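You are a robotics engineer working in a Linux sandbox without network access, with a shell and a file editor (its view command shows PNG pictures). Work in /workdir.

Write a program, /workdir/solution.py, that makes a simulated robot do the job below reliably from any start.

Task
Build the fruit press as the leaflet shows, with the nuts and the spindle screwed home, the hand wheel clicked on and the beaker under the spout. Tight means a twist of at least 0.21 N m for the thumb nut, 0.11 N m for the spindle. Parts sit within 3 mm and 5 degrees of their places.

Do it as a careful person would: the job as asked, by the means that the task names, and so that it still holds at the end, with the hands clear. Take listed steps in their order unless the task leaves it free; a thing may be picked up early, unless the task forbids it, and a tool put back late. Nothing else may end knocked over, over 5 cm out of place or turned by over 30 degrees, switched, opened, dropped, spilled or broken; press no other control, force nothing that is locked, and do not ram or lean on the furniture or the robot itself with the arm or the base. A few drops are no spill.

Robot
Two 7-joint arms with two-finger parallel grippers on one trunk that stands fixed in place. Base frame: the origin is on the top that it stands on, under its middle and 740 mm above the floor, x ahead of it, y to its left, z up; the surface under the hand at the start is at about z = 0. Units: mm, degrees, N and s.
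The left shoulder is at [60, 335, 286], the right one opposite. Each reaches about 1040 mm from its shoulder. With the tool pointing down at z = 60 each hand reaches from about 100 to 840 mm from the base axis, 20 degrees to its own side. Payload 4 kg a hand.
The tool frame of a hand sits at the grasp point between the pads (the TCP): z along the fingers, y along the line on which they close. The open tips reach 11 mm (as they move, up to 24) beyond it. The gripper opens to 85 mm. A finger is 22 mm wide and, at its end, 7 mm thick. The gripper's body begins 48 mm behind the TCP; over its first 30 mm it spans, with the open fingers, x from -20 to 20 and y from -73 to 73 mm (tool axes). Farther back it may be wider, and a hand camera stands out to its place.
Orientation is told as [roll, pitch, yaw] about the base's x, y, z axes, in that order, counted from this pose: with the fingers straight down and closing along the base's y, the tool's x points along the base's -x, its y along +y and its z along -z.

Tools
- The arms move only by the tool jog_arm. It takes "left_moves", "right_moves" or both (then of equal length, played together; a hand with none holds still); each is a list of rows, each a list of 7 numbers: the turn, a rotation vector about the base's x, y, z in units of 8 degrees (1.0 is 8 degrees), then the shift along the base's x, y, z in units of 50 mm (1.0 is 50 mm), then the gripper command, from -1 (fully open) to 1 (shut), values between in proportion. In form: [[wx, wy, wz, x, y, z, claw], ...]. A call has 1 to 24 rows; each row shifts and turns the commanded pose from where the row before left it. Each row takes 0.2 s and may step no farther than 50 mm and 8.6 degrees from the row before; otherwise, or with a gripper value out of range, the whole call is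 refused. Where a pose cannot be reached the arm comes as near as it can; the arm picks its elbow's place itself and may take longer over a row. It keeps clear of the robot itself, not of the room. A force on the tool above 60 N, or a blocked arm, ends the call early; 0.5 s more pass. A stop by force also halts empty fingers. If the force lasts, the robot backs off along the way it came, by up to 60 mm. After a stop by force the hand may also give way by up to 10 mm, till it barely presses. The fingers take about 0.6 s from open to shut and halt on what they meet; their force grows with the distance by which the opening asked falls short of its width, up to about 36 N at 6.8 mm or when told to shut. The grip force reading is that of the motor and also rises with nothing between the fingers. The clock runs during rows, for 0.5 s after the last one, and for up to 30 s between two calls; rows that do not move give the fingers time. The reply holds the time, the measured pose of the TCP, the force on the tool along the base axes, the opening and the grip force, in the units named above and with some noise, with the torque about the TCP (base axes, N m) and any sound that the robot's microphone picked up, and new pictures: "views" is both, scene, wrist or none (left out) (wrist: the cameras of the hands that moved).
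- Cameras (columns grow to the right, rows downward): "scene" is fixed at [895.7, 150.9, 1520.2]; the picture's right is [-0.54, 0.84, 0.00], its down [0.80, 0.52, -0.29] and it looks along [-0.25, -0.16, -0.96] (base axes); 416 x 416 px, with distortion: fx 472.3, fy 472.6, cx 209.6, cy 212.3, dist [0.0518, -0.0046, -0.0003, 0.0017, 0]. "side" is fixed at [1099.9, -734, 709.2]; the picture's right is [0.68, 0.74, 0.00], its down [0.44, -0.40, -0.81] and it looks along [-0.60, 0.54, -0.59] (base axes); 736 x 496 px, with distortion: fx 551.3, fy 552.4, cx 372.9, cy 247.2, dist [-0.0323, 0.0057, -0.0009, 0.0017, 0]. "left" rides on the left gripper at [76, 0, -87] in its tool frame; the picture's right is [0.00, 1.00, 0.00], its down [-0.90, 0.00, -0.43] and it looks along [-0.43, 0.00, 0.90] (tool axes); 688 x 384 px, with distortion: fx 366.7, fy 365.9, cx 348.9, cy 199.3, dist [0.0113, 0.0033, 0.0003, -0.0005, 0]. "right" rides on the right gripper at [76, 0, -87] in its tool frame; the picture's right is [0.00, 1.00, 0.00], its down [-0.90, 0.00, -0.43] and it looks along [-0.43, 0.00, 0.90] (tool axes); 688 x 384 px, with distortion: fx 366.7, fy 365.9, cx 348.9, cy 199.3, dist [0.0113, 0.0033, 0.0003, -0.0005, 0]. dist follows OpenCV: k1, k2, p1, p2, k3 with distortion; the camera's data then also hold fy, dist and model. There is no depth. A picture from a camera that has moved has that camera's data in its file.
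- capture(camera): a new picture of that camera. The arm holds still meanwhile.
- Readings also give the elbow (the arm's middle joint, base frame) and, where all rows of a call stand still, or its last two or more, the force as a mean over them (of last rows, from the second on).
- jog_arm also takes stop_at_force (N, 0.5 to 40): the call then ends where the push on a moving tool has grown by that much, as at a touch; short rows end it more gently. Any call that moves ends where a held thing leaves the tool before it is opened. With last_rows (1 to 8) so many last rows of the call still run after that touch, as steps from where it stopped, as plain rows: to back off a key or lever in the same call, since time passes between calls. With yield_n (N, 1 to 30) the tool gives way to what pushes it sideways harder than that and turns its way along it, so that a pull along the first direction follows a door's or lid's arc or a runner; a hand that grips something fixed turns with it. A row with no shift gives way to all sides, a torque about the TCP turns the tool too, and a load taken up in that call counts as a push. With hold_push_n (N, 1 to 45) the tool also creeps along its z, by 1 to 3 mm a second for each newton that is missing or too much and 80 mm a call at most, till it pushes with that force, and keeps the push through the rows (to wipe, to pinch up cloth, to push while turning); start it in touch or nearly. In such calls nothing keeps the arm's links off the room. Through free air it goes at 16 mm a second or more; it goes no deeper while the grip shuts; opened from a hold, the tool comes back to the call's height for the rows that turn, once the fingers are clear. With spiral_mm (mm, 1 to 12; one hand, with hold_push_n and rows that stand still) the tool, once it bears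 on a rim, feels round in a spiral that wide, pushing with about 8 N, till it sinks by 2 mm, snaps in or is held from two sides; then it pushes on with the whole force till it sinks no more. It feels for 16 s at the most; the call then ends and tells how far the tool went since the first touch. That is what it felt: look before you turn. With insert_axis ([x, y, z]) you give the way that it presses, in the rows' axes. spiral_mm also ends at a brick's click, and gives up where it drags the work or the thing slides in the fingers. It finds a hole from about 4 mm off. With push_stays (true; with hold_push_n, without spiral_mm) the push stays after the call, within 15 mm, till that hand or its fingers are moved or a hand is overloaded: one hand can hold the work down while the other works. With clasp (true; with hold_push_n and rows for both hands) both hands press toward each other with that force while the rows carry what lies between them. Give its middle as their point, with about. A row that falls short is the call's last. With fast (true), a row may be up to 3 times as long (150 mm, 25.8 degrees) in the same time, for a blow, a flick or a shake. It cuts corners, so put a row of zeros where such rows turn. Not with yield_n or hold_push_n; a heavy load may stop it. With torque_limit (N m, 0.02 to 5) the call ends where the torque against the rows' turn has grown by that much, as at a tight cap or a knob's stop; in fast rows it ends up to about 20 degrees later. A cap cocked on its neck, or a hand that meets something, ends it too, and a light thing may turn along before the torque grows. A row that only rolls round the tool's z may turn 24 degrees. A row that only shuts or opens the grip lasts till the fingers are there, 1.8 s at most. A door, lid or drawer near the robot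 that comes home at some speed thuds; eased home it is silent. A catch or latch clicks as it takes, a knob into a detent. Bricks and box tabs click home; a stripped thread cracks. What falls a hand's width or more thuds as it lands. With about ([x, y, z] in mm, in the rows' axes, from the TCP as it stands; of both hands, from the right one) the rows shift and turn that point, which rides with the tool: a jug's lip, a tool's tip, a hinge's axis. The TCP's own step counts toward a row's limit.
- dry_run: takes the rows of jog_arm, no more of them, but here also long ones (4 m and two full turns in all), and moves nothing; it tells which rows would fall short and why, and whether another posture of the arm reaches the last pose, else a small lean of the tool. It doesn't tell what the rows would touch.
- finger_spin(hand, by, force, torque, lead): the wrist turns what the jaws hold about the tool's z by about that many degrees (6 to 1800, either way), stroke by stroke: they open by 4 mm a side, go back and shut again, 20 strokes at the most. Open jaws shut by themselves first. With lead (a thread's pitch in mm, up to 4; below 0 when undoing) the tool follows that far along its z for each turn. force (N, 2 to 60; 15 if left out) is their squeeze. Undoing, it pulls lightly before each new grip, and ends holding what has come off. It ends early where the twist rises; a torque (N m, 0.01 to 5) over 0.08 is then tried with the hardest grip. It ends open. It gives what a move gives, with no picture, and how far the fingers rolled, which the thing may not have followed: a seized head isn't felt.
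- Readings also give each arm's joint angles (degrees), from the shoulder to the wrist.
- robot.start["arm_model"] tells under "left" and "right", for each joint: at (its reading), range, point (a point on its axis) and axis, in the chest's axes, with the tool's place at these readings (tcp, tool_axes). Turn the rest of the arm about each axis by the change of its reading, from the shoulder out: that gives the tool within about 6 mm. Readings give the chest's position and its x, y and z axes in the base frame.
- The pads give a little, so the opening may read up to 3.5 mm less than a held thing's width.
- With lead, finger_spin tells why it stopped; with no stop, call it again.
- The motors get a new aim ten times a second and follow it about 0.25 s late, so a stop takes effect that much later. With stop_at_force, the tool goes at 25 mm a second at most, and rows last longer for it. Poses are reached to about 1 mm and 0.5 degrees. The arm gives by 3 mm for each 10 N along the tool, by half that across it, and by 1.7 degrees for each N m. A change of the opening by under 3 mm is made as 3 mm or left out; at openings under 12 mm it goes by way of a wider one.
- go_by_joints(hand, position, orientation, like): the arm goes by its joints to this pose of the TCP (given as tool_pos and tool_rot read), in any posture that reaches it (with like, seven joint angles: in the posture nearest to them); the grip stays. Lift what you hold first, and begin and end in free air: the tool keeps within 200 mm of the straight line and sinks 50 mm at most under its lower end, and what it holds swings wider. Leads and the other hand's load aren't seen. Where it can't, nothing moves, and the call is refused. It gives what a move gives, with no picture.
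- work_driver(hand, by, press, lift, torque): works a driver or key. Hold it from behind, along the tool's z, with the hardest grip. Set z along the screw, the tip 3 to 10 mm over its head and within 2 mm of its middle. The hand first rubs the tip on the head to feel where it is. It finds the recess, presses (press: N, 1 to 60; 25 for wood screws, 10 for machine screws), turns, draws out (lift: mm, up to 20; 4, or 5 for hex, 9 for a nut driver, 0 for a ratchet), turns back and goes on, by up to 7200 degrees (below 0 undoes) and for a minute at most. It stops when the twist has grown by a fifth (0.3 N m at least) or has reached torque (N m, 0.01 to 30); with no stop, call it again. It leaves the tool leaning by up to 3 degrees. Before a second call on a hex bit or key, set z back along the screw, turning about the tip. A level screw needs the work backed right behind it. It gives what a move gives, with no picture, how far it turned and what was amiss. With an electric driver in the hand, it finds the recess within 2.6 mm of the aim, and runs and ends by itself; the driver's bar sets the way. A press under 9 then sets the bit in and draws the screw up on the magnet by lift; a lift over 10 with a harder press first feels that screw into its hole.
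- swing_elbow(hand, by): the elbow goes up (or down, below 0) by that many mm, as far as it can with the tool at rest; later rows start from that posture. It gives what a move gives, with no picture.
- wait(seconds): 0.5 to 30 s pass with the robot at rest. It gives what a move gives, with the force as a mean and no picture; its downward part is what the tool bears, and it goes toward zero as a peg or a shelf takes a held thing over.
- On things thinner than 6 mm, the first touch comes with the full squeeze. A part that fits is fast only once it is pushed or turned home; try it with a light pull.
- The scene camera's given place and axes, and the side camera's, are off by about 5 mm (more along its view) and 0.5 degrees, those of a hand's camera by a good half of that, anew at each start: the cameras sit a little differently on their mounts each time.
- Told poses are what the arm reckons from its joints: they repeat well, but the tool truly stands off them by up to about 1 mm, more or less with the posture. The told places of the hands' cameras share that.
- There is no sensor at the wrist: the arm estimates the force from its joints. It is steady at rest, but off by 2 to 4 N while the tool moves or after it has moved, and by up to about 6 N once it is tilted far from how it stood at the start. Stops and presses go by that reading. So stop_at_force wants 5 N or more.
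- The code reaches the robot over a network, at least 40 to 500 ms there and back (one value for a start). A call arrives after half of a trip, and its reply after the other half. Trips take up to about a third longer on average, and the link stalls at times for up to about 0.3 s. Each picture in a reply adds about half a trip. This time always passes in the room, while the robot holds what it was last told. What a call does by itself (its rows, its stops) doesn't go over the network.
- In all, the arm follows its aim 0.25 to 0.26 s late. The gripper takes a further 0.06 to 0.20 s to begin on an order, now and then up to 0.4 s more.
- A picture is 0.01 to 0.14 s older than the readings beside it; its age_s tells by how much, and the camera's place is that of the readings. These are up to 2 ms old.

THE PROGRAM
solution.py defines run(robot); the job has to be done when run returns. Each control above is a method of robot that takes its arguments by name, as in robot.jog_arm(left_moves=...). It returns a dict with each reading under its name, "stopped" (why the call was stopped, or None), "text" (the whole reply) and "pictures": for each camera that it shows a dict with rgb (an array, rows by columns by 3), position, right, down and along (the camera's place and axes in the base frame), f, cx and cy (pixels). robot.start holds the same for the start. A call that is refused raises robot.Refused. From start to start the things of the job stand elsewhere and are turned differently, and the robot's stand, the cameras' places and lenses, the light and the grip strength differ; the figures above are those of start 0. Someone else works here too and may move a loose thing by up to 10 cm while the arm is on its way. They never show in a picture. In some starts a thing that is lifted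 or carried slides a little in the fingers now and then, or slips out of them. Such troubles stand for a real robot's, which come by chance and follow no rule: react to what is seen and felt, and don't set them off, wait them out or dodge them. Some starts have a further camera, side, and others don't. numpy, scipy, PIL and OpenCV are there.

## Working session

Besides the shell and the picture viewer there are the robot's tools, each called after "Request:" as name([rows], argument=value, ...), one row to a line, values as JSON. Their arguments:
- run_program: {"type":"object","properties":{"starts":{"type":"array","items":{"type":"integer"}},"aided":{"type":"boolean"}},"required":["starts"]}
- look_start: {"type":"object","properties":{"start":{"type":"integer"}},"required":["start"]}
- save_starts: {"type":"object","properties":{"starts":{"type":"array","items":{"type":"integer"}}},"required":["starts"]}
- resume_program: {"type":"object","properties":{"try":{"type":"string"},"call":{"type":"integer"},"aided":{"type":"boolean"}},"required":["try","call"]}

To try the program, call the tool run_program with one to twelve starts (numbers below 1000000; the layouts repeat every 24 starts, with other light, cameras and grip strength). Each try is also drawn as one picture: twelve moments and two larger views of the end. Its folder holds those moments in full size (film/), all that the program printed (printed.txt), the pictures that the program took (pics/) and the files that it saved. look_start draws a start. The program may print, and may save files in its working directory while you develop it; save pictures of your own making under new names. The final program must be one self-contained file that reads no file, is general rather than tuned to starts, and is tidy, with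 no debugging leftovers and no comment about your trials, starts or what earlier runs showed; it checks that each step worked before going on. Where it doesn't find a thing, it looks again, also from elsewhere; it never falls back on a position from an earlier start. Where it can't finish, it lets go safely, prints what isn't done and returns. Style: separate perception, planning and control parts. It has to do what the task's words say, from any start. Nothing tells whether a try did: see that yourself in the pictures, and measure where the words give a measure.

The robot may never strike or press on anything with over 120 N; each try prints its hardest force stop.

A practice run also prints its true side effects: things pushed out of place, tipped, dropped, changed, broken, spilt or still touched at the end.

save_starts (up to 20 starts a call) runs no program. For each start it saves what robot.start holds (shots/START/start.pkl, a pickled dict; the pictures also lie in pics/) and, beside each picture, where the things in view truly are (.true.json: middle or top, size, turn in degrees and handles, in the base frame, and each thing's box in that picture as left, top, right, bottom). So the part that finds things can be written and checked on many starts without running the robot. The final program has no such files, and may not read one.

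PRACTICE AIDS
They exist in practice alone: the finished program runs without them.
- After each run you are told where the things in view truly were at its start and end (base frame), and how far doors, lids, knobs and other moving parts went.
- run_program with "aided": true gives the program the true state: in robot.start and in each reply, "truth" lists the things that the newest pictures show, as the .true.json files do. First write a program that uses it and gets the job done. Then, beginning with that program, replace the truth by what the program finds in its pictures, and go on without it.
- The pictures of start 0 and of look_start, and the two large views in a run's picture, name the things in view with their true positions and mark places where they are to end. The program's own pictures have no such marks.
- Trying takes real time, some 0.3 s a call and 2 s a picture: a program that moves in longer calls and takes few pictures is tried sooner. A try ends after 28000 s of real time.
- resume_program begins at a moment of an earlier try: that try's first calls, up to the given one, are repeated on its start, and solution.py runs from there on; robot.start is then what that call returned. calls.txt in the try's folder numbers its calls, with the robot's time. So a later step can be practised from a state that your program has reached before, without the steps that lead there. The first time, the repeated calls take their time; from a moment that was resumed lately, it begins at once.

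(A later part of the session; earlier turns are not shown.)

```bash
cd /workdir/dev; ls -la . src; wc -l src/*; cat build.py; cat hooks.py
```

```text
.:
total 160
drwxr-xr-x 4 agent agent 4096 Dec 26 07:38 .
drwxr-xr-x 8 agent agent 4096 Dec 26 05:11 ..
-rw-r--r-- 1 agent agent 3295 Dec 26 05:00 base.py
-rw-r--r-- 1 agent agent  773 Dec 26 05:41 build.py
-rw-r--r-- 1 agent agent 1148 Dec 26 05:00 ex1.py
-rw-r--r-- 1 agent agent 1921 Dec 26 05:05 ex2.py
-rw-r--r-- 1 agent agent 1368 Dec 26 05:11 ex3.py
-rw-r--r-- 1 agent agent 1790 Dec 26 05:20 ex4.py
-rw-r--r-- 1 agent agent 1583 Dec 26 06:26 ex5.py
-rw-r--r-- 1 agent agent 1722 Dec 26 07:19 ex6.py
-rw-r--r-- 1 agent agent 3286 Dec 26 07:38 fake.py
-rw-r--r-- 1 agent agent 5835 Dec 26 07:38 hooks.py
-rw-r--r-- 1 agent agent  743 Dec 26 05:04 kin0.py
-rwxr-xr-x 1 agent agent  275 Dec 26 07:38 lg.sh
-rw-r--r-- 1 agent agent 9425 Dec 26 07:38 lib.py
-rwxr-xr-x 1 agent agent  318 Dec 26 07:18 lx.sh
-rw-r--r-- 1 agent agent 3939 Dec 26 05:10 meas.py
-rw-r--r-- 1 agent agent  571 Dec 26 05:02 mont.py
drwxr-xr-x 2 agent agent 4096 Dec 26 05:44 src
drwxr-xr-x 2 agent agent 4096 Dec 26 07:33 src_v1
-rw-r--r-- 1 agent agent  254 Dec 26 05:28 t1.py
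-rw-r--r-- 1 agent agent  576 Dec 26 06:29 t10.py
-rw-r--r-- 1 agent agent 4623 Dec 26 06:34 t11.py
-rw-r--r-- 1 agent agent  877 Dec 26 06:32 t12.py
-rw-r--r-- 1 agent agent 2374 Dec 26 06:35 t13.py
-rw-r--r-- 1 agent agent  484 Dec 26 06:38 t14.py
-rw-r--r-- 1 agent agent  482 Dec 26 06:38 t15.py
-rw-r--r-- 1 agent agent 1241 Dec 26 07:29 t16.py
-rw-r--r-- 1 agent agent 1328 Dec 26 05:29 t2.py
-rw-r--r-- 1 agent agent  471 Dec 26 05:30 t3.py
-rw-r--r-- 1 agent agent 1875 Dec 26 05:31 t4.py
-rw-r--r-- 1 agent agent 1281 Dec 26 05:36 t5.py
-rw-r--r-- 1 agent agent  558 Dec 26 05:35 t6.py
-rw-r--r-- 1 agent agent  251 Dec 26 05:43 t7.py
-rw-r--r-- 1 agent agent  663 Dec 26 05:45 t8.py
-rw-r--r-- 1 agent agent  624 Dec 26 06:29 t9.py

src:
total 96
drwxr-xr-x 2 agent agent  4096 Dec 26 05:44 .
drwxr-xr-x 4 agent agent  4096 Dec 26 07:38 ..
-rw-r--r-- 1 agent agent  8745 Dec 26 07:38 10_geometry.py
-rw-r--r-- 1 agent agent  9179 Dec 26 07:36 20_kit.py
-rw-r--r-- 1 agent agent 23553 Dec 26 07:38 30_perception.py
-rw-r--r-- 1 agent agent  9288 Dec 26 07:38 40_planning.py
-rw-r--r-- 1 agent agent  7310 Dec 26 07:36 50_control.py
-rw-r--r-- 1 agent agent 16681 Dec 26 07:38 60_job.py
  249 src/10_geometry.py
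  190 src/20_kit.py
  453 src/30_perception.py
  195 src/40_planning.py
  165 src/50_control.py
  339 src/60_job.py
 1591 total
"""build.py [final] [stop=N] [resume=RUN:CALL] [extra.py ...]"""
import glob,sys,pickle,base64
parts=[open(f).read().rstrip('\n') for f in sorted(glob.glob('/workdir/dev/src/[0-9]*.py'))]
if 'final' not in sys.argv:
    parts.append(open('/workdir/dev/hooks.py').read())
    for a in sys.argv[1:]:
        if a.startswith('stop='): parts.append('STOP_AFTER='+a[5:])
        elif a.startswith('resume='):
            r,c=a[7:].split(':'); s=pickle.load(open(glob.glob(f'/workdir/runs/{r}*/dump.pkl')[0],'rb'))['states'][int(c)]
            parts.append('RESUME=(%s,%r)'%(c,base64.b64encode(pickle.dumps(s))))
        else: parts.append(open(a).read())
open('/workdir/solution.py','w').write('\n\n\n'.join(parts)+'\n')
compile(open('/workdir/solution.py').read(),'s','exec')
# ---- development hooks
import pickle, base64, traceback, time as _time
np.set_printoptions(suppress=True, precision=1, linewidth=200)
RESUME = None
STOP_AFTER = 99
_log = open('log.txt', 'w'); _n = [0]; _records = []; _print = print; _truth = {}; _last = {}
def log(*a):
    _print(*a, file=_log); _log.flush()
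def print(*a):
    log('##', *a)
    if str(a[0]).startswith(('Trying', 'Not', 'The')): _print(_n[0], *a)
def _note_truth(r):
    T = r.get('truth') or []
    _truth[_n[0]] = T
    for t in T:
        key = (t['name'], tuple(t['centre']), t.get('yaw'), t.get('tilt'))
        if not any(k[0] == key[0] and np.abs(np.subtract(k[1], key[1])).max() <= 1 and abs((k[3] or 0) - (key[3] or 0)) <= 1 and abs(k[2] - key[2]) <= 2 for k in _last):
            if _n[0]: log('   TRUE', t['name'], t['centre'], 'yaw', t.get('yaw'), 'tilt', t.get('tilt'))
            _last[key] = 1
_call = Link.call
def _hook_call(self, control, **kw):
    r = _call(self, control, **kw); _n[0] += 1
    side = kw.get('hand') or ('left' if 'left_moves' in kw else 'right' if 'right_moves' in kw else None)
    opt = {k: v for k, v in kw.items() if not k.endswith('moves') and k != 'hand'}
    if side:
        rows = kw.get(side + '_moves', [])
        extra = [l for l in r['text'].splitlines() if not l.startswith(('left_', 'right_', 'time_s', 'chest', 'truth', 'stopped')) and 'joints allow' not in l]
        stop = (r['stopped'] or '').split(';')[0].replace('the force on the tool changed by as much as was asked', 'force').replace('stopped in row ', 'STOP').replace(f' ({side} hand)', '')
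        log(f"{_n[0]} t{r['time_s']:.0f} {side[0]} {control[:3]}{len(rows)} {opt or ''} p{r[side+'_tool_pos']} r{r[side+'_tool_rot']} F{r[side+'_contact_force']} w{r[side+'_grip_width']} j7={r[side+'_joint angles'][6]:.0f}", stop, ' | '.join(extra)[:300])
    else: log(_n[0], control, opt)
    if r.get('pictures'): _note_truth(r)
    return r
Link.call = _hook_call
_vinit = View.__init__
def _hook_view(self, picture, *a, **k):
    _vinit(self, picture, *a, **k); self.number = _n[0]
View.__init__ = _hook_view
_names = {id(v): k for k, v in list(globals().items()) if isinstance(v, Shape)}
def _pack(t): return (t.name, _names.get(id(t.shape)), t.pose.copy())
_fit = fit
def fit(views, things, others, frame, spread, *a, **k):
    r = _fit(views, things, others, frame, spread, *a, **k)
    d = inverse(frame) @ r.motion @ frame
    rv = Rotation.from_matrix(d[:3, :3]).as_rotvec(degrees=True)
    P = r.motion @ things[0].pose
    log(f"   fit#{len(_records)} v{views[0].number} {things[0].name}x{len(things)} sup {r.support:.2f} ext {r.extent:.0f} d{d[:3,3]} {rv} -> {P[:3,3]} {heading(P):.1f} mid{moved(P, things[0].shape.middle)}")
    _records.append(dict(views=[(v.number, v.told, v.pose, None if v.hand is None else (v.hand.pose, 2 * v.hand.shape.solids[-3].rings[0, 0, 1])) for v in views],
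                         things=[_pack(t) for t in things], others=[_pack(t) for t in others], frame=frame, spread=spread, motion=r.motion.copy(), support=r.support))
    return r
_cal = calibrate
def calibrate(*a):
    r = _cal(*a)
    if r: log('   MOUNT', np.round(r[0][:3, 3], 2).tolist(), np.round(Rotation.from_matrix(r[0][:3, :3]).as_rotvec(degrees=True), 2).tolist(), np.round(r[1][:2, 3], 2).tolist())
    return r
def _state(job):
    T = job.scene.things; ix = {t: i for i, t in enumerate(T)}; c = job.carrying
    return dict(things=[(t.name, t.pose.copy(), ix.get(t.host), t.lift, t.lost) for t in T], built=[ix[t] for t in job.built], spots=list(job.spots),
                active=job.arms.index(job.active) if job.active else None,
                arms=[(a.mount, a.asked, a.yaw, a.aim.copy(), None if a.load is None else a.load.pose.copy()) for a in job.arms],
                carrying=c and (ix[c.part], c.grasp.tool, c.grasp.point, c.grasp.width, c.grasp.spare, ix.get(c.host), dict(vars(c.seat))))
def _restore(job, s):
    T = job.scene.things
    for t, (n, p, h, l, lost) in zip(T, s['things']): t.pose, t.host, t.lift, t.lost = p, None if h is None else T[h], l, lost
    job.built = [T[i] for i in s['built']]; job.spots = s['spots']
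    job.active = None if s['active'] is None else job.arms[s['active']]
    c = s['carrying']
    if c:
        g = min(KINDS[T[c[0]].name].grasps, key=lambda g: np.abs(g.tool - c[1]).sum())
        job.carrying = Transfer(0, T[c[0]], g, None if c[5] is None else T[c[5]], Seat(**{k: v for k, v in c[6].items() if k in Seat.__dataclass_fields__}))
    for a, (m, k, y, aim, load) in zip(job.arms, s['arms']):
        a.mount, a.asked, a.yaw, a.aim = m, k, y, aim
        if load is not None: a.load = job.carrying.part.at(load)
_states = {}; _job = []
def _save(): pickle.dump(dict(records=_records, states=_states, truth=_truth), open('dump.pkl', 'wb'))
def _mark(name):
    f = getattr(Job, name)
    def g(self, *a):
        _states.setdefault(_n[0], _state(self)); _save()
        log(f'==== {name} step {len(self.built)} {getattr(a[0], "name", "") if a else ""} at call {_n[0]}')
        if name == 'install' and len(self.built) >= STOP_AFTER: raise SystemExit
        return f(self, *a)
    setattr(Job, name, g)
for _k in ('install', 'empty_hand', 'survey'): _mark(_k)
def run(robot):
    job = Job(robot); t = _time.time(); _note_truth(robot.start)
    log('wall', _time.strftime('%H:%M:%S'), 'cameras', list(robot.start.get('pictures', {})))
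    if RESUME:
        _n[0] = RESUME[0]; _restore(job, pickle.loads(base64.b64decode(RESUME[1]))); Job.begin = lambda self: None
    try: job.run()
    except SystemExit: pass
    except Exception: log(traceback.format_exc()); _print(traceback.format_exc()[-300:])
    _print('built', len(job.built), 'calls', _n[0], 'real', round(_time.time() - t), 'cpu', round(_time.process_time()))
    log('wall', _time.strftime('%H:%M:%S'))
    _save()
```

```bash
cd /workdir/dev; cat src/00* src/10_geometry.py src/20_kit.py
```

```text
"""Builds the fruit press that the leaflet shows.

The file has six parts: geometry, the kit, perception, planning, control and the job.
Lengths are in mm, angles in degrees and forces in N. A pose is a 4 x 4 matrix.
"""
from dataclasses import dataclass, replace
from functools import cached_property, lru_cache
from itertools import product

import cv2
import numpy as np
from scipy.optimize import least_squares
from scipy.spatial import ConvexHull, cKDTree
from scipy.spatial.transform import Rotation


# ======================================================================================
# Geometry
# ======================================================================================

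inverse = np.linalg.inv
norm = np.linalg.norm


def shift(x=0.0, y=0.0, z=0.0):
    pose = np.eye(4)
    pose[:3, 3] = x, y, z
    return pose


def turn(x=0.0, y=0.0, z=0.0):
    """The pose that turns by a rotation vector."""
    pose = np.eye(4)
    pose[:3, :3] = Rotation.from_rotvec([x, y, z], degrees=True).as_matrix()
    return pose


def nudge(amounts):
    """The pose made of three shifts and a rotation vector."""
    return shift(*amounts[:3]) @ turn(*amounts[3:])


def moved(pose, points):
    return np.asarray(points) @ pose[:3, :3].T + pose[:3, 3]


def step_between(start, end):
    """The shift and the rotation vector, in the outer axes, that lead from one pose to another."""
    rotation = Rotation.from_matrix(end[:3, :3] @ start[:3, :3].T)
    return end[:3, 3] - start[:3, 3], rotation.as_rotvec(degrees=True)


def blend(start, end, share):
    offset, rotation = step_between(start, end)
    pose = turn(*rotation * share) @ start
    pose[:3, 3] = start[:3, 3] + offset * share
    return pose


def bearing(vector):
    return np.degrees(np.arctan2(vector[1], vector[0]))


def heading(pose):
    return bearing(pose[:3, 0])


def angle_between(a, b):
    return np.degrees(np.arctan2(norm(np.cross(a, b)), np.dot(a, b)))


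def wrapped(angle, period=360.0):
    return (angle + period / 2) % period - period / 2


def unit(vectors):
    return vectors / np.maximum(norm(vectors, axis=-1, keepdims=True), 1e-9)


def ramp(values, zero, one):
    return np.clip((values - zero) / (one - zero), 0.0, 1.0)


def disc(radius, x=0.0, y=0.0, sides=24):
    angles = (np.arange(sides) + 0.5) * 2 * np.pi / sides
    corner = radius * 3 / (2 + np.cos(np.pi / sides))
    return np.c_[x + corner * np.cos(angles), y + corner * np.sin(angles)]


def oblong(x0, x1, y0, y1):
    return np.array([[x0, y0], [x1, y0], [x1, y1], [x0, y1]], float)


def spun(outline, angle):
    return outline @ turn(z=angle)[:2, :2].T


def along_lines(starts, ends, step, short=0.0):
    """Evenly spaced points on straight lines, with the direction and the length each stands for.

    A short line is taken for a piece of an arc and gets its middle only.
    """
    lengths = norm(ends - starts, axis=1)
    counts = np.where(lengths > max(short, step), np.round(lengths / step), 1).astype(int)
    line = np.repeat(np.arange(len(starts)), counts)
    share = np.concatenate([(np.arange(n) + 0.5) / n for n in counts])
    spans = (ends - starts)[line]
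    return starts[line] + spans * share[:, None], unit(spans), (lengths / counts)[line]


class Solid:
    """A convex body lofted through (outline, height) levels, less the holes cut into it."""

    def __init__(self, material, *levels, holes=()):
        self.material = material
        self.holes = holes
        self.rings = np.array([np.c_[outline, np.full(len(outline), z)] for outline, z in levels])
        corners = self.rings.reshape(-1, 3)
        planes = np.unique(ConvexHull(corners).equations.round(5), axis=0)
        self.normals, self.offsets = planes[:, :3], planes[:, 3]
        self.middle = (corners.min(0) + corners.max(0)) / 2
        self.radius = norm(corners - self.middle, axis=1).max()

    def distance(self, points):
        """About how far points lie outside the body; negative inside."""
        distance = (points @ self.normals.T + self.offsets).max(1)
        for hole in self.holes:
            sides = np.abs(hole.normals[:, 2]) < 0.99
            heights = hole.rings[:, 0, 2]
            within = (points[:, 2] > heights.min() - 1e-3) & (points[:, 2] < heights.max() + 1e-3)
            room = -(points @ hole.normals[sides].T + hole.offsets[sides]).max(1)
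            distance = np.where(within, np.maximum(distance, room), distance)
        return distance

    def _span(self, origin, directions):
        rates = directions @ self.normals.T
        rates[np.abs(rates) < 1e-9] = 1e-9
        depths = -(self.normals @ origin + self.offsets) / rates
        entries, exits = np.where(rates < 0, depths, -np.inf), np.where(rates > 0, depths, np.inf)
        return (entries.max(1), exits.min(1),
                self.normals[entries.argmax(1)], self.normals[exits.argmin(1)])

    def cast(self, origin, directions):
        """How far along each ray the body begins (infinite for a miss), and its normal there."""
        depth, end, normal, _ = self._span(origin, directions)
        for hole in self.holes:
            enter, leave, _, wall = hole._span(origin, directions)
            through = (enter < depth + 1e-2) & (leave > depth)
            depth = np.where(through, leave, depth)
            normal = np.where(through[:, None], -wall, normal)
        return np.where((depth < end - 1e-2) & (depth > 0), depth, np.inf), normal

    def lines(self):
        """Starts and ends of the edges of the body and of its holes."""
        starts = [self.rings.reshape(-1, 3), self.rings[:-1].reshape(-1, 3)]
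        ends = [np.roll(self.rings, -1, axis=1).reshape(-1, 3), self.rings[1:].reshape(-1, 3)]
        for hole in self.holes:
            first, last = hole.lines()
            starts.append(first)
            ends.append(last)
        return np.vstack(starts), np.vstack(ends)

    def skin(self, step):
        """Points all over the surface."""
        rings = [along_lines(ring, np.roll(ring, -1, axis=0), step)[0] for ring in self.rings]
        for lower, upper in zip(self.rings, self.rings[1:]):
            count = int(np.ceil((upper[0, 2] - lower[0, 2]) / step))
            for share in np.arange(1, count) / count:
                ring = lower + (upper - lower) * share
                rings.append(along_lines(ring, np.roll(ring, -1, axis=0), step)[0])
        for ring in self.rings[[0, -1]]:
            xs, ys = (np.arange(low + step / 2, high, step)
                      for low, high in zip(ring.min(0)[:2], ring.max(0)[:2]))
            rings.append(np.array([[x, y, ring[0, 2]] for x in xs for y in ys]).reshape(-1, 3))
        points = np.vstack(rings + [hole.skin(step) for hole in self.holes])
        return points[np.abs(self.distance(points)) < 0.01]


def prism(material, outline, bottom, top, holes=()):
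    return Solid(material, (outline, bottom), (outline, top), holes=holes)


def bore(outline, bottom, top):
    return prism(None, outline, bottom, top)


class Shape:
    """The solids that make up one rigid thing."""

    def __init__(self, *solids):
        self.solids = solids

    def distance(self, points):
        return np.min([solid.distance(points) for solid in self.solids], axis=0)

    @cached_property
    def edges(self):
        starts, ends = (np.vstack(part) for part in zip(*(s.lines() for s in self.solids)))
        return along_lines(starts, ends, 2.5, 8.6)

    @cached_property
    def skin(self):
        points = np.vstack([solid.skin(4.0) for solid in self.solids])
        return points[self.distance(points) > -0.01]

    @cached_property
    def corners(self):
        points = np.vstack([solid.rings.reshape(-1, 3) for solid in self.solids])
        return points[ConvexHull(points).vertices]

    @cached_property
    def middle(self):
        return (self.corners.min(0) + self.corners.max(0)) / 2

    @cached_property
    def radius(self):
        return norm(self.corners - self.middle, axis=1).max()


@dataclass(eq=False)
class Thing:
    name: str
    shape: Shape
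    pose: np.ndarray
    host: "Thing" = None    # what it stands in, if it is not on the table
    lift: float = 30.0      # how far it has to go straight up to be free
    lost: bool = False

    @property
    def middle(self):
        return moved(self.pose, self.shape.middle)

    @property
    def skin(self):
        return moved(self.pose, self.shape.skin)

    def distance(self, points):
        return self.shape.distance(moved(inverse(self.pose), points))

    def at(self, pose):
        return replace(self, pose=pose)


def frame_of(host):
    return host.pose if host else np.eye(4)


def carried(motion, things):
    return [thing.at(motion @ thing.pose) for thing in things]
# ======================================================================================
# The kit: the shapes of the parts and of the hand, and where the leaflet puts each part.
# A part's frame lies in the middle of its underside, z up. The base's x points to the spout.
# ======================================================================================

PLATE_TOP, SLOT_RADIUS, TENON = 90.0, 51.0, 14.0
ROD_OFFSET, ROD_TOP, STUD_TOP, BEAM_TOP = 102.0, 215.0, 246.0, 235.0
TONGUE_TOP = 12.0


def base_shape():
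    slots = [bore(spun(oblong(45.3, 56.7, -12.7, 12.7), 45 * k), 88.5, 89.5) for k in range(8)]
    solids = [
        prism("enamel", oblong(-69.9, 69.9, -119.7, 119.7), 3, 8.5),
        prism("enamel", oblong(69.9, 137.8, -35.7, 35.7), 3, 8.5),
        prism("enamel", disc(78.1, sides=48), 68, 88, [bore(disc(74, sides=48), 76, 88)]),
        prism("enamel", oblong(76, 101, -11, 11), 66, 82, [bore(oblong(70, 101, -7, 7), 74, 82)]),
        prism("enamel", disc(64.2, sides=48), 74, 88.5),
        prism("steel", disc(64.2, sides=48), 88.5, 89.5, slots),
    ]
    for y in (-ROD_OFFSET, ROD_OFFSET):
        post = oblong(-17, 17, y - 13.4, y + 13.4)
        solids += [
            Solid("enamel", (oblong(-55.5, 55.5, y - 13.4, y + 13.4), 8.5), (post, 52)),
            prism("enamel", post, 52, 87),
            prism("enamel", oblong(-14, 14, 0.8 * y - 8, 0.8 * y + 8), 60, 78),
            prism("steel", disc(7.95, 0, y), 87, ROD_TOP - 0.5),
            prism("steel", disc(3.9, 0, y, 16), ROD_TOP - 0.5, STUD_TOP - 2),
        ]
    return Shape(*solids)


def stave_shape():
    """A stave's round face looks along its x."""
    def section(radius):
        ys = np.linspace(-15.8, 15.8, 7)
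        return np.vstack([np.c_[np.sqrt(radius ** 2 - ys ** 2) - SLOT_RADIUS, ys], [[-8.1, 15.8], [-8.1, -15.8]]])
    return Shape(prism("wood", oblong(-5, 5, -11.8, 11.8), 0, TENON),
                 prism("wood", section(58.9), TENON, 34), prism("wood", section(55.9), 34, 78),
                 Solid("wood", (section(52.9), 78), (section(52.9), 99.8), (section(51), 101.8)))


def hoop_shape(material, inner, outer, height):
    ring = prism(material, disc(outer, sides=48), 0, height, [bore(disc(inner, sides=48), 0, height)])
    lug = oblong(outer - 1, outer + 20.4, -5.6, 5.6)
    return Shape(ring, *(prism(material, spun(lug, angle), 0.5, 14.7) for angle in (0, 180)))


def knob(material, radius, bottom, top, bevel, x=0.0, y=0.0, sides=24):
    """A round body with a bevelled upper rim."""
    return Solid(material, *((disc(r, x, y, sides), z) for r, z in
                             ((radius, bottom), (radius, top - bevel), (radius - bevel, top))))


def wheel_shape():
    lobes = [knob("black", 10.9, 18.8, 29, 2.4, *spun(np.array([17.9, 0]), 60 * k), 18) for k in range(6)]
    return Shape(prism("black", disc(12), 0, 18.8), knob("black", 25.4, 18.8, 29, 2.4), *lobes)


BASE = base_shape()
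STAVE = stave_shape()
BLACK_HOOP = hoop_shape("black", 56.9, 61.3, 15.2)
BRASS_HOOP = hoop_shape("brass", 54.1, 58.2, 15.9)
PLUNGER = Shape(prism("wood", disc(41.7, sides=36), 0, 11.3), prism("wood", disc(13), 11.3, 96),
                knob("steel", 13.4, 96, 102, 1))
BEAM = Shape(prism("red", oblong(-15.8, 15.8, -116.7, 116.7), 0.3, 19.7,
                   [bore(disc(8.3), 0.3, 19.7)] + [bore(disc(4.4, 0, y, 16), 0.3, 19.7) for y in (-102, 102)]))
NUT = Shape(prism("brass", disc(8.5), 0, 13.6), knob("brass", 14.55, 13.6, 24, 1.6))
SPINDLE = Shape(prism("steel", disc(8), 0, 43), knob("steel", 13.85, 43, 69.2, 1.2),
                knob("steel", 5, 69.2, 83.3, 1.5, sides=16))
WHEEL = wheel_shape()
BEAKER = Shape(Solid("brass", (disc(20.5), 0), (disc(23.7), 47.3),
                     holes=[Solid(None, (disc(19), 3), (disc(21.9), 47.3))]))
RACK = Shape(prism("pale", oblong(-45, 45, -105, 105), 0, 19,
                   [bore(oblong(x - 6, x + 6, -105, 105), 6, 19) for x in (-28, 28)]))
BLOCK = Shape(prism("pale", oblong(-30, 30, -30, 30), 0, 47.3, [bore(disc(8.5), 4.3, 47.3)]))


def tip_reach(opening):
    """How far the finger tips reach beyond the tool's frame."""
    return 24.5 - 13.5 * (opening / 85) ** 2


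@lru_cache(maxsize=None)
def hand_shape(opening):
    """The gripper with its camera and wrist, in the tool's frame."""
    half, tip = opening / 2, tip_reach(opening)
    solids = [
        prism("hand", oblong(-20, 20, -42, 42), -100, -48),
        prism("hand", disc(38, sides=12), -150, -100),
        prism("hand", oblong(-55, -20, -17, 17), -120, -80),
        prism("hand", oblong(-45, 88, -50, 50), -215, -150),
        prism("hand", disc(48, sides=12), -350, -215),
        prism("camera", oblong(30, 96, -45, 45), -150, -79),
    ]
    for side in (-1, 1):
        def across(x, inner, outer):
            return oblong(-x, x, *sorted([side * inner, side * outer]))
        knuckle = max(62.0, half + 31)
        solids += [
            Solid("hand", (across(11, half, half + 13), tip - 38), (across(11, half, half + 7), tip)),
            Solid("hand", (across(20, 12, knuckle), -66), (across(20, half + 2, half + 33), tip - 46),
                  (across(14, half + 6, half + 15), tip - 32)),
            Solid("hand", (across(20, 12, 42), -82), (across(20, 12, knuckle), -66)),
        ]
    return Shape(*solids)


FINGERS_DOWN = np.diag([1.0, -1.0, -1.0, 1.0])
CAMERA_IN_TOOL = shift(76, 0, -86) @ turn(y=-25.5) @ turn(z=90)


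@dataclass(frozen=True, eq=False)
class Grasp:
    tool: np.ndarray        # the tool's pose in the part's frame
    point: tuple            # where the pads press, in the part's frame
    width: float
    spare: float            # how much wider the fingers stand before and after
    cost: float


def grasps(point, bearings, width, bite, spare, leans=(0,), cost=0.0):
    """Grasps from above with the tips reaching `bite` past a point, leaning about the closing line."""
    return [Grasp(shift(*point) @ turn(z=angle) @ turn(y=lean) @ FINGERS_DOWN @ shift(z=bite - tip_reach(width)),
                  point, width, spare, cost + abs(lean) / 15)
            for angle, lean in product(bearings, leans)]


def both_ways(*leans):
    return (0, *leans, *(-lean for lean in leans))


@dataclass(frozen=True, eq=False)
class Kind:
    shape: Shape
    period: float           # the turn after which it looks the same; 0 if it is round
    grasps: list = ()
    look: float = 70.0      # how far above the grasp the hand looks at it
    play: tuple = (1.5, 0.4, 2.5, 0.3, 0.6, 0.0)    # how it may lie off its grasp, in the tool's axes


KINDS = {
    "base": Kind(BASE, 360),
    "rack": Kind(RACK, 360),
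    "block": Kind(BLOCK, 90),
    "stave": Kind(STAVE, 360, grasps((-3, 0, 92), (90, -90), 10, 10, 10, both_ways(6, 12, 16))
                  + grasps((-3.5, 0, 91), (0, 180), 32, 9, 7, both_ways(10, 20, 30, 38), 1),
                  65, (4, 0.4, 2.5, 0.4, 4, 0.6)),
    "black hoop": Kind(BLACK_HOOP, 180, grasps((-76, 0, 10), (0,), 12, 6, 14, (-6, -12)),
                       130, (2, 0.4, 3, 0.5, 4, 0.6)),
    "brass hoop": Kind(BRASS_HOOP, 180, grasps((-73, 0, 10), (0,), 12, 6, 14, (-6, -12)),
                       130, (2, 0.4, 3, 0.5, 4, 0.6)),
    "plunger": Kind(PLUNGER, 0, grasps((0, 0, 88), (0,), 26, 10, 12, both_ways(10, 20, 30))),
    "beam": Kind(BEAM, 180, grasps((0, 0, 12), (90,), 32, 6, 14, both_ways(8, 16, 24)),
                 150, (3, 0.4, 2.5, 0.3, 2, 0.5)),
    "nut": Kind(NUT, 0, grasps((0, 0, 18), (0,), 29.5, 12, 12)),
    "spindle": Kind(SPINDLE, 0, grasps((0, 0, 56), (0,), 28, 8, 12)),
    "wheel": Kind(WHEEL, 60, grasps((0, 0, 22), (0,), 57.5, 13, 14), 70, (1.5, 0.4, 2.5, 0.3, 0.6, 2)),
    "beaker": Kind(BEAKER, 0, grasps((4, 0, 37), (0,), 45, 10, 12, (13, 17, 21, 25))),
}


@dataclass(frozen=True, eq=False)
class Seat:
    name: str               # of the part that belongs there
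    pose: np.ndarray        # in the frame of its host
    entry: float            # how far above the seat the part first meets its host
    hover: float            # and how far above it the part is checked before it goes down
    aside: float = 0.0      # from how far along the host's x it is slid in
    pitch: float = 0.0      # of its thread
    thread: float = 0.0     # the length that is screwed in
    torque: float = 0.0     # asked for at the end, in N m
    clicks: bool = False


RACK_SEATS = [Seat("stave", shift(x, y, 6), 13, 32) for x in (-28, 28) for y in (-78, -26, 26, 78)]
BLOCK_SEAT = Seat("spindle", shift(z=4.3), 43, 55)
STEPS = [
    *(Seat("stave", turn(z=45 * k) @ shift(SLOT_RADIUS, 0, PLATE_TOP - TENON), TENON, 114)
      for k in (6, 2, 0, 4, 1, 7, 3, 5)),
    Seat("black hoop", shift(z=110), 70, 100),
    Seat("brass hoop", shift(z=154), 26, 55),
    Seat("plunger", shift(z=PLATE_TOP), 90, 115),
    Seat("beam", shift(z=ROD_TOP), 31, 65),
    *(Seat("nut", shift(0, y, BEAM_TOP), 11, 45, pitch=1.25, thread=7.5, torque=0.7)
      for y in (-ROD_OFFSET, ROD_OFFSET)),
    Seat("spindle", shift(z=BEAM_TOP - 43), 43, 75, pitch=1.5, thread=9, torque=0.4),
    Seat("wheel", shift(z=BEAM_TOP + 26) @ turn(z=30), 15, 60, clicks=True),
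    Seat("beaker", shift(107, 0, TONGUE_TOP), 0, 25, aside=24),
]cat: 'src/00*': No such file or directory
```

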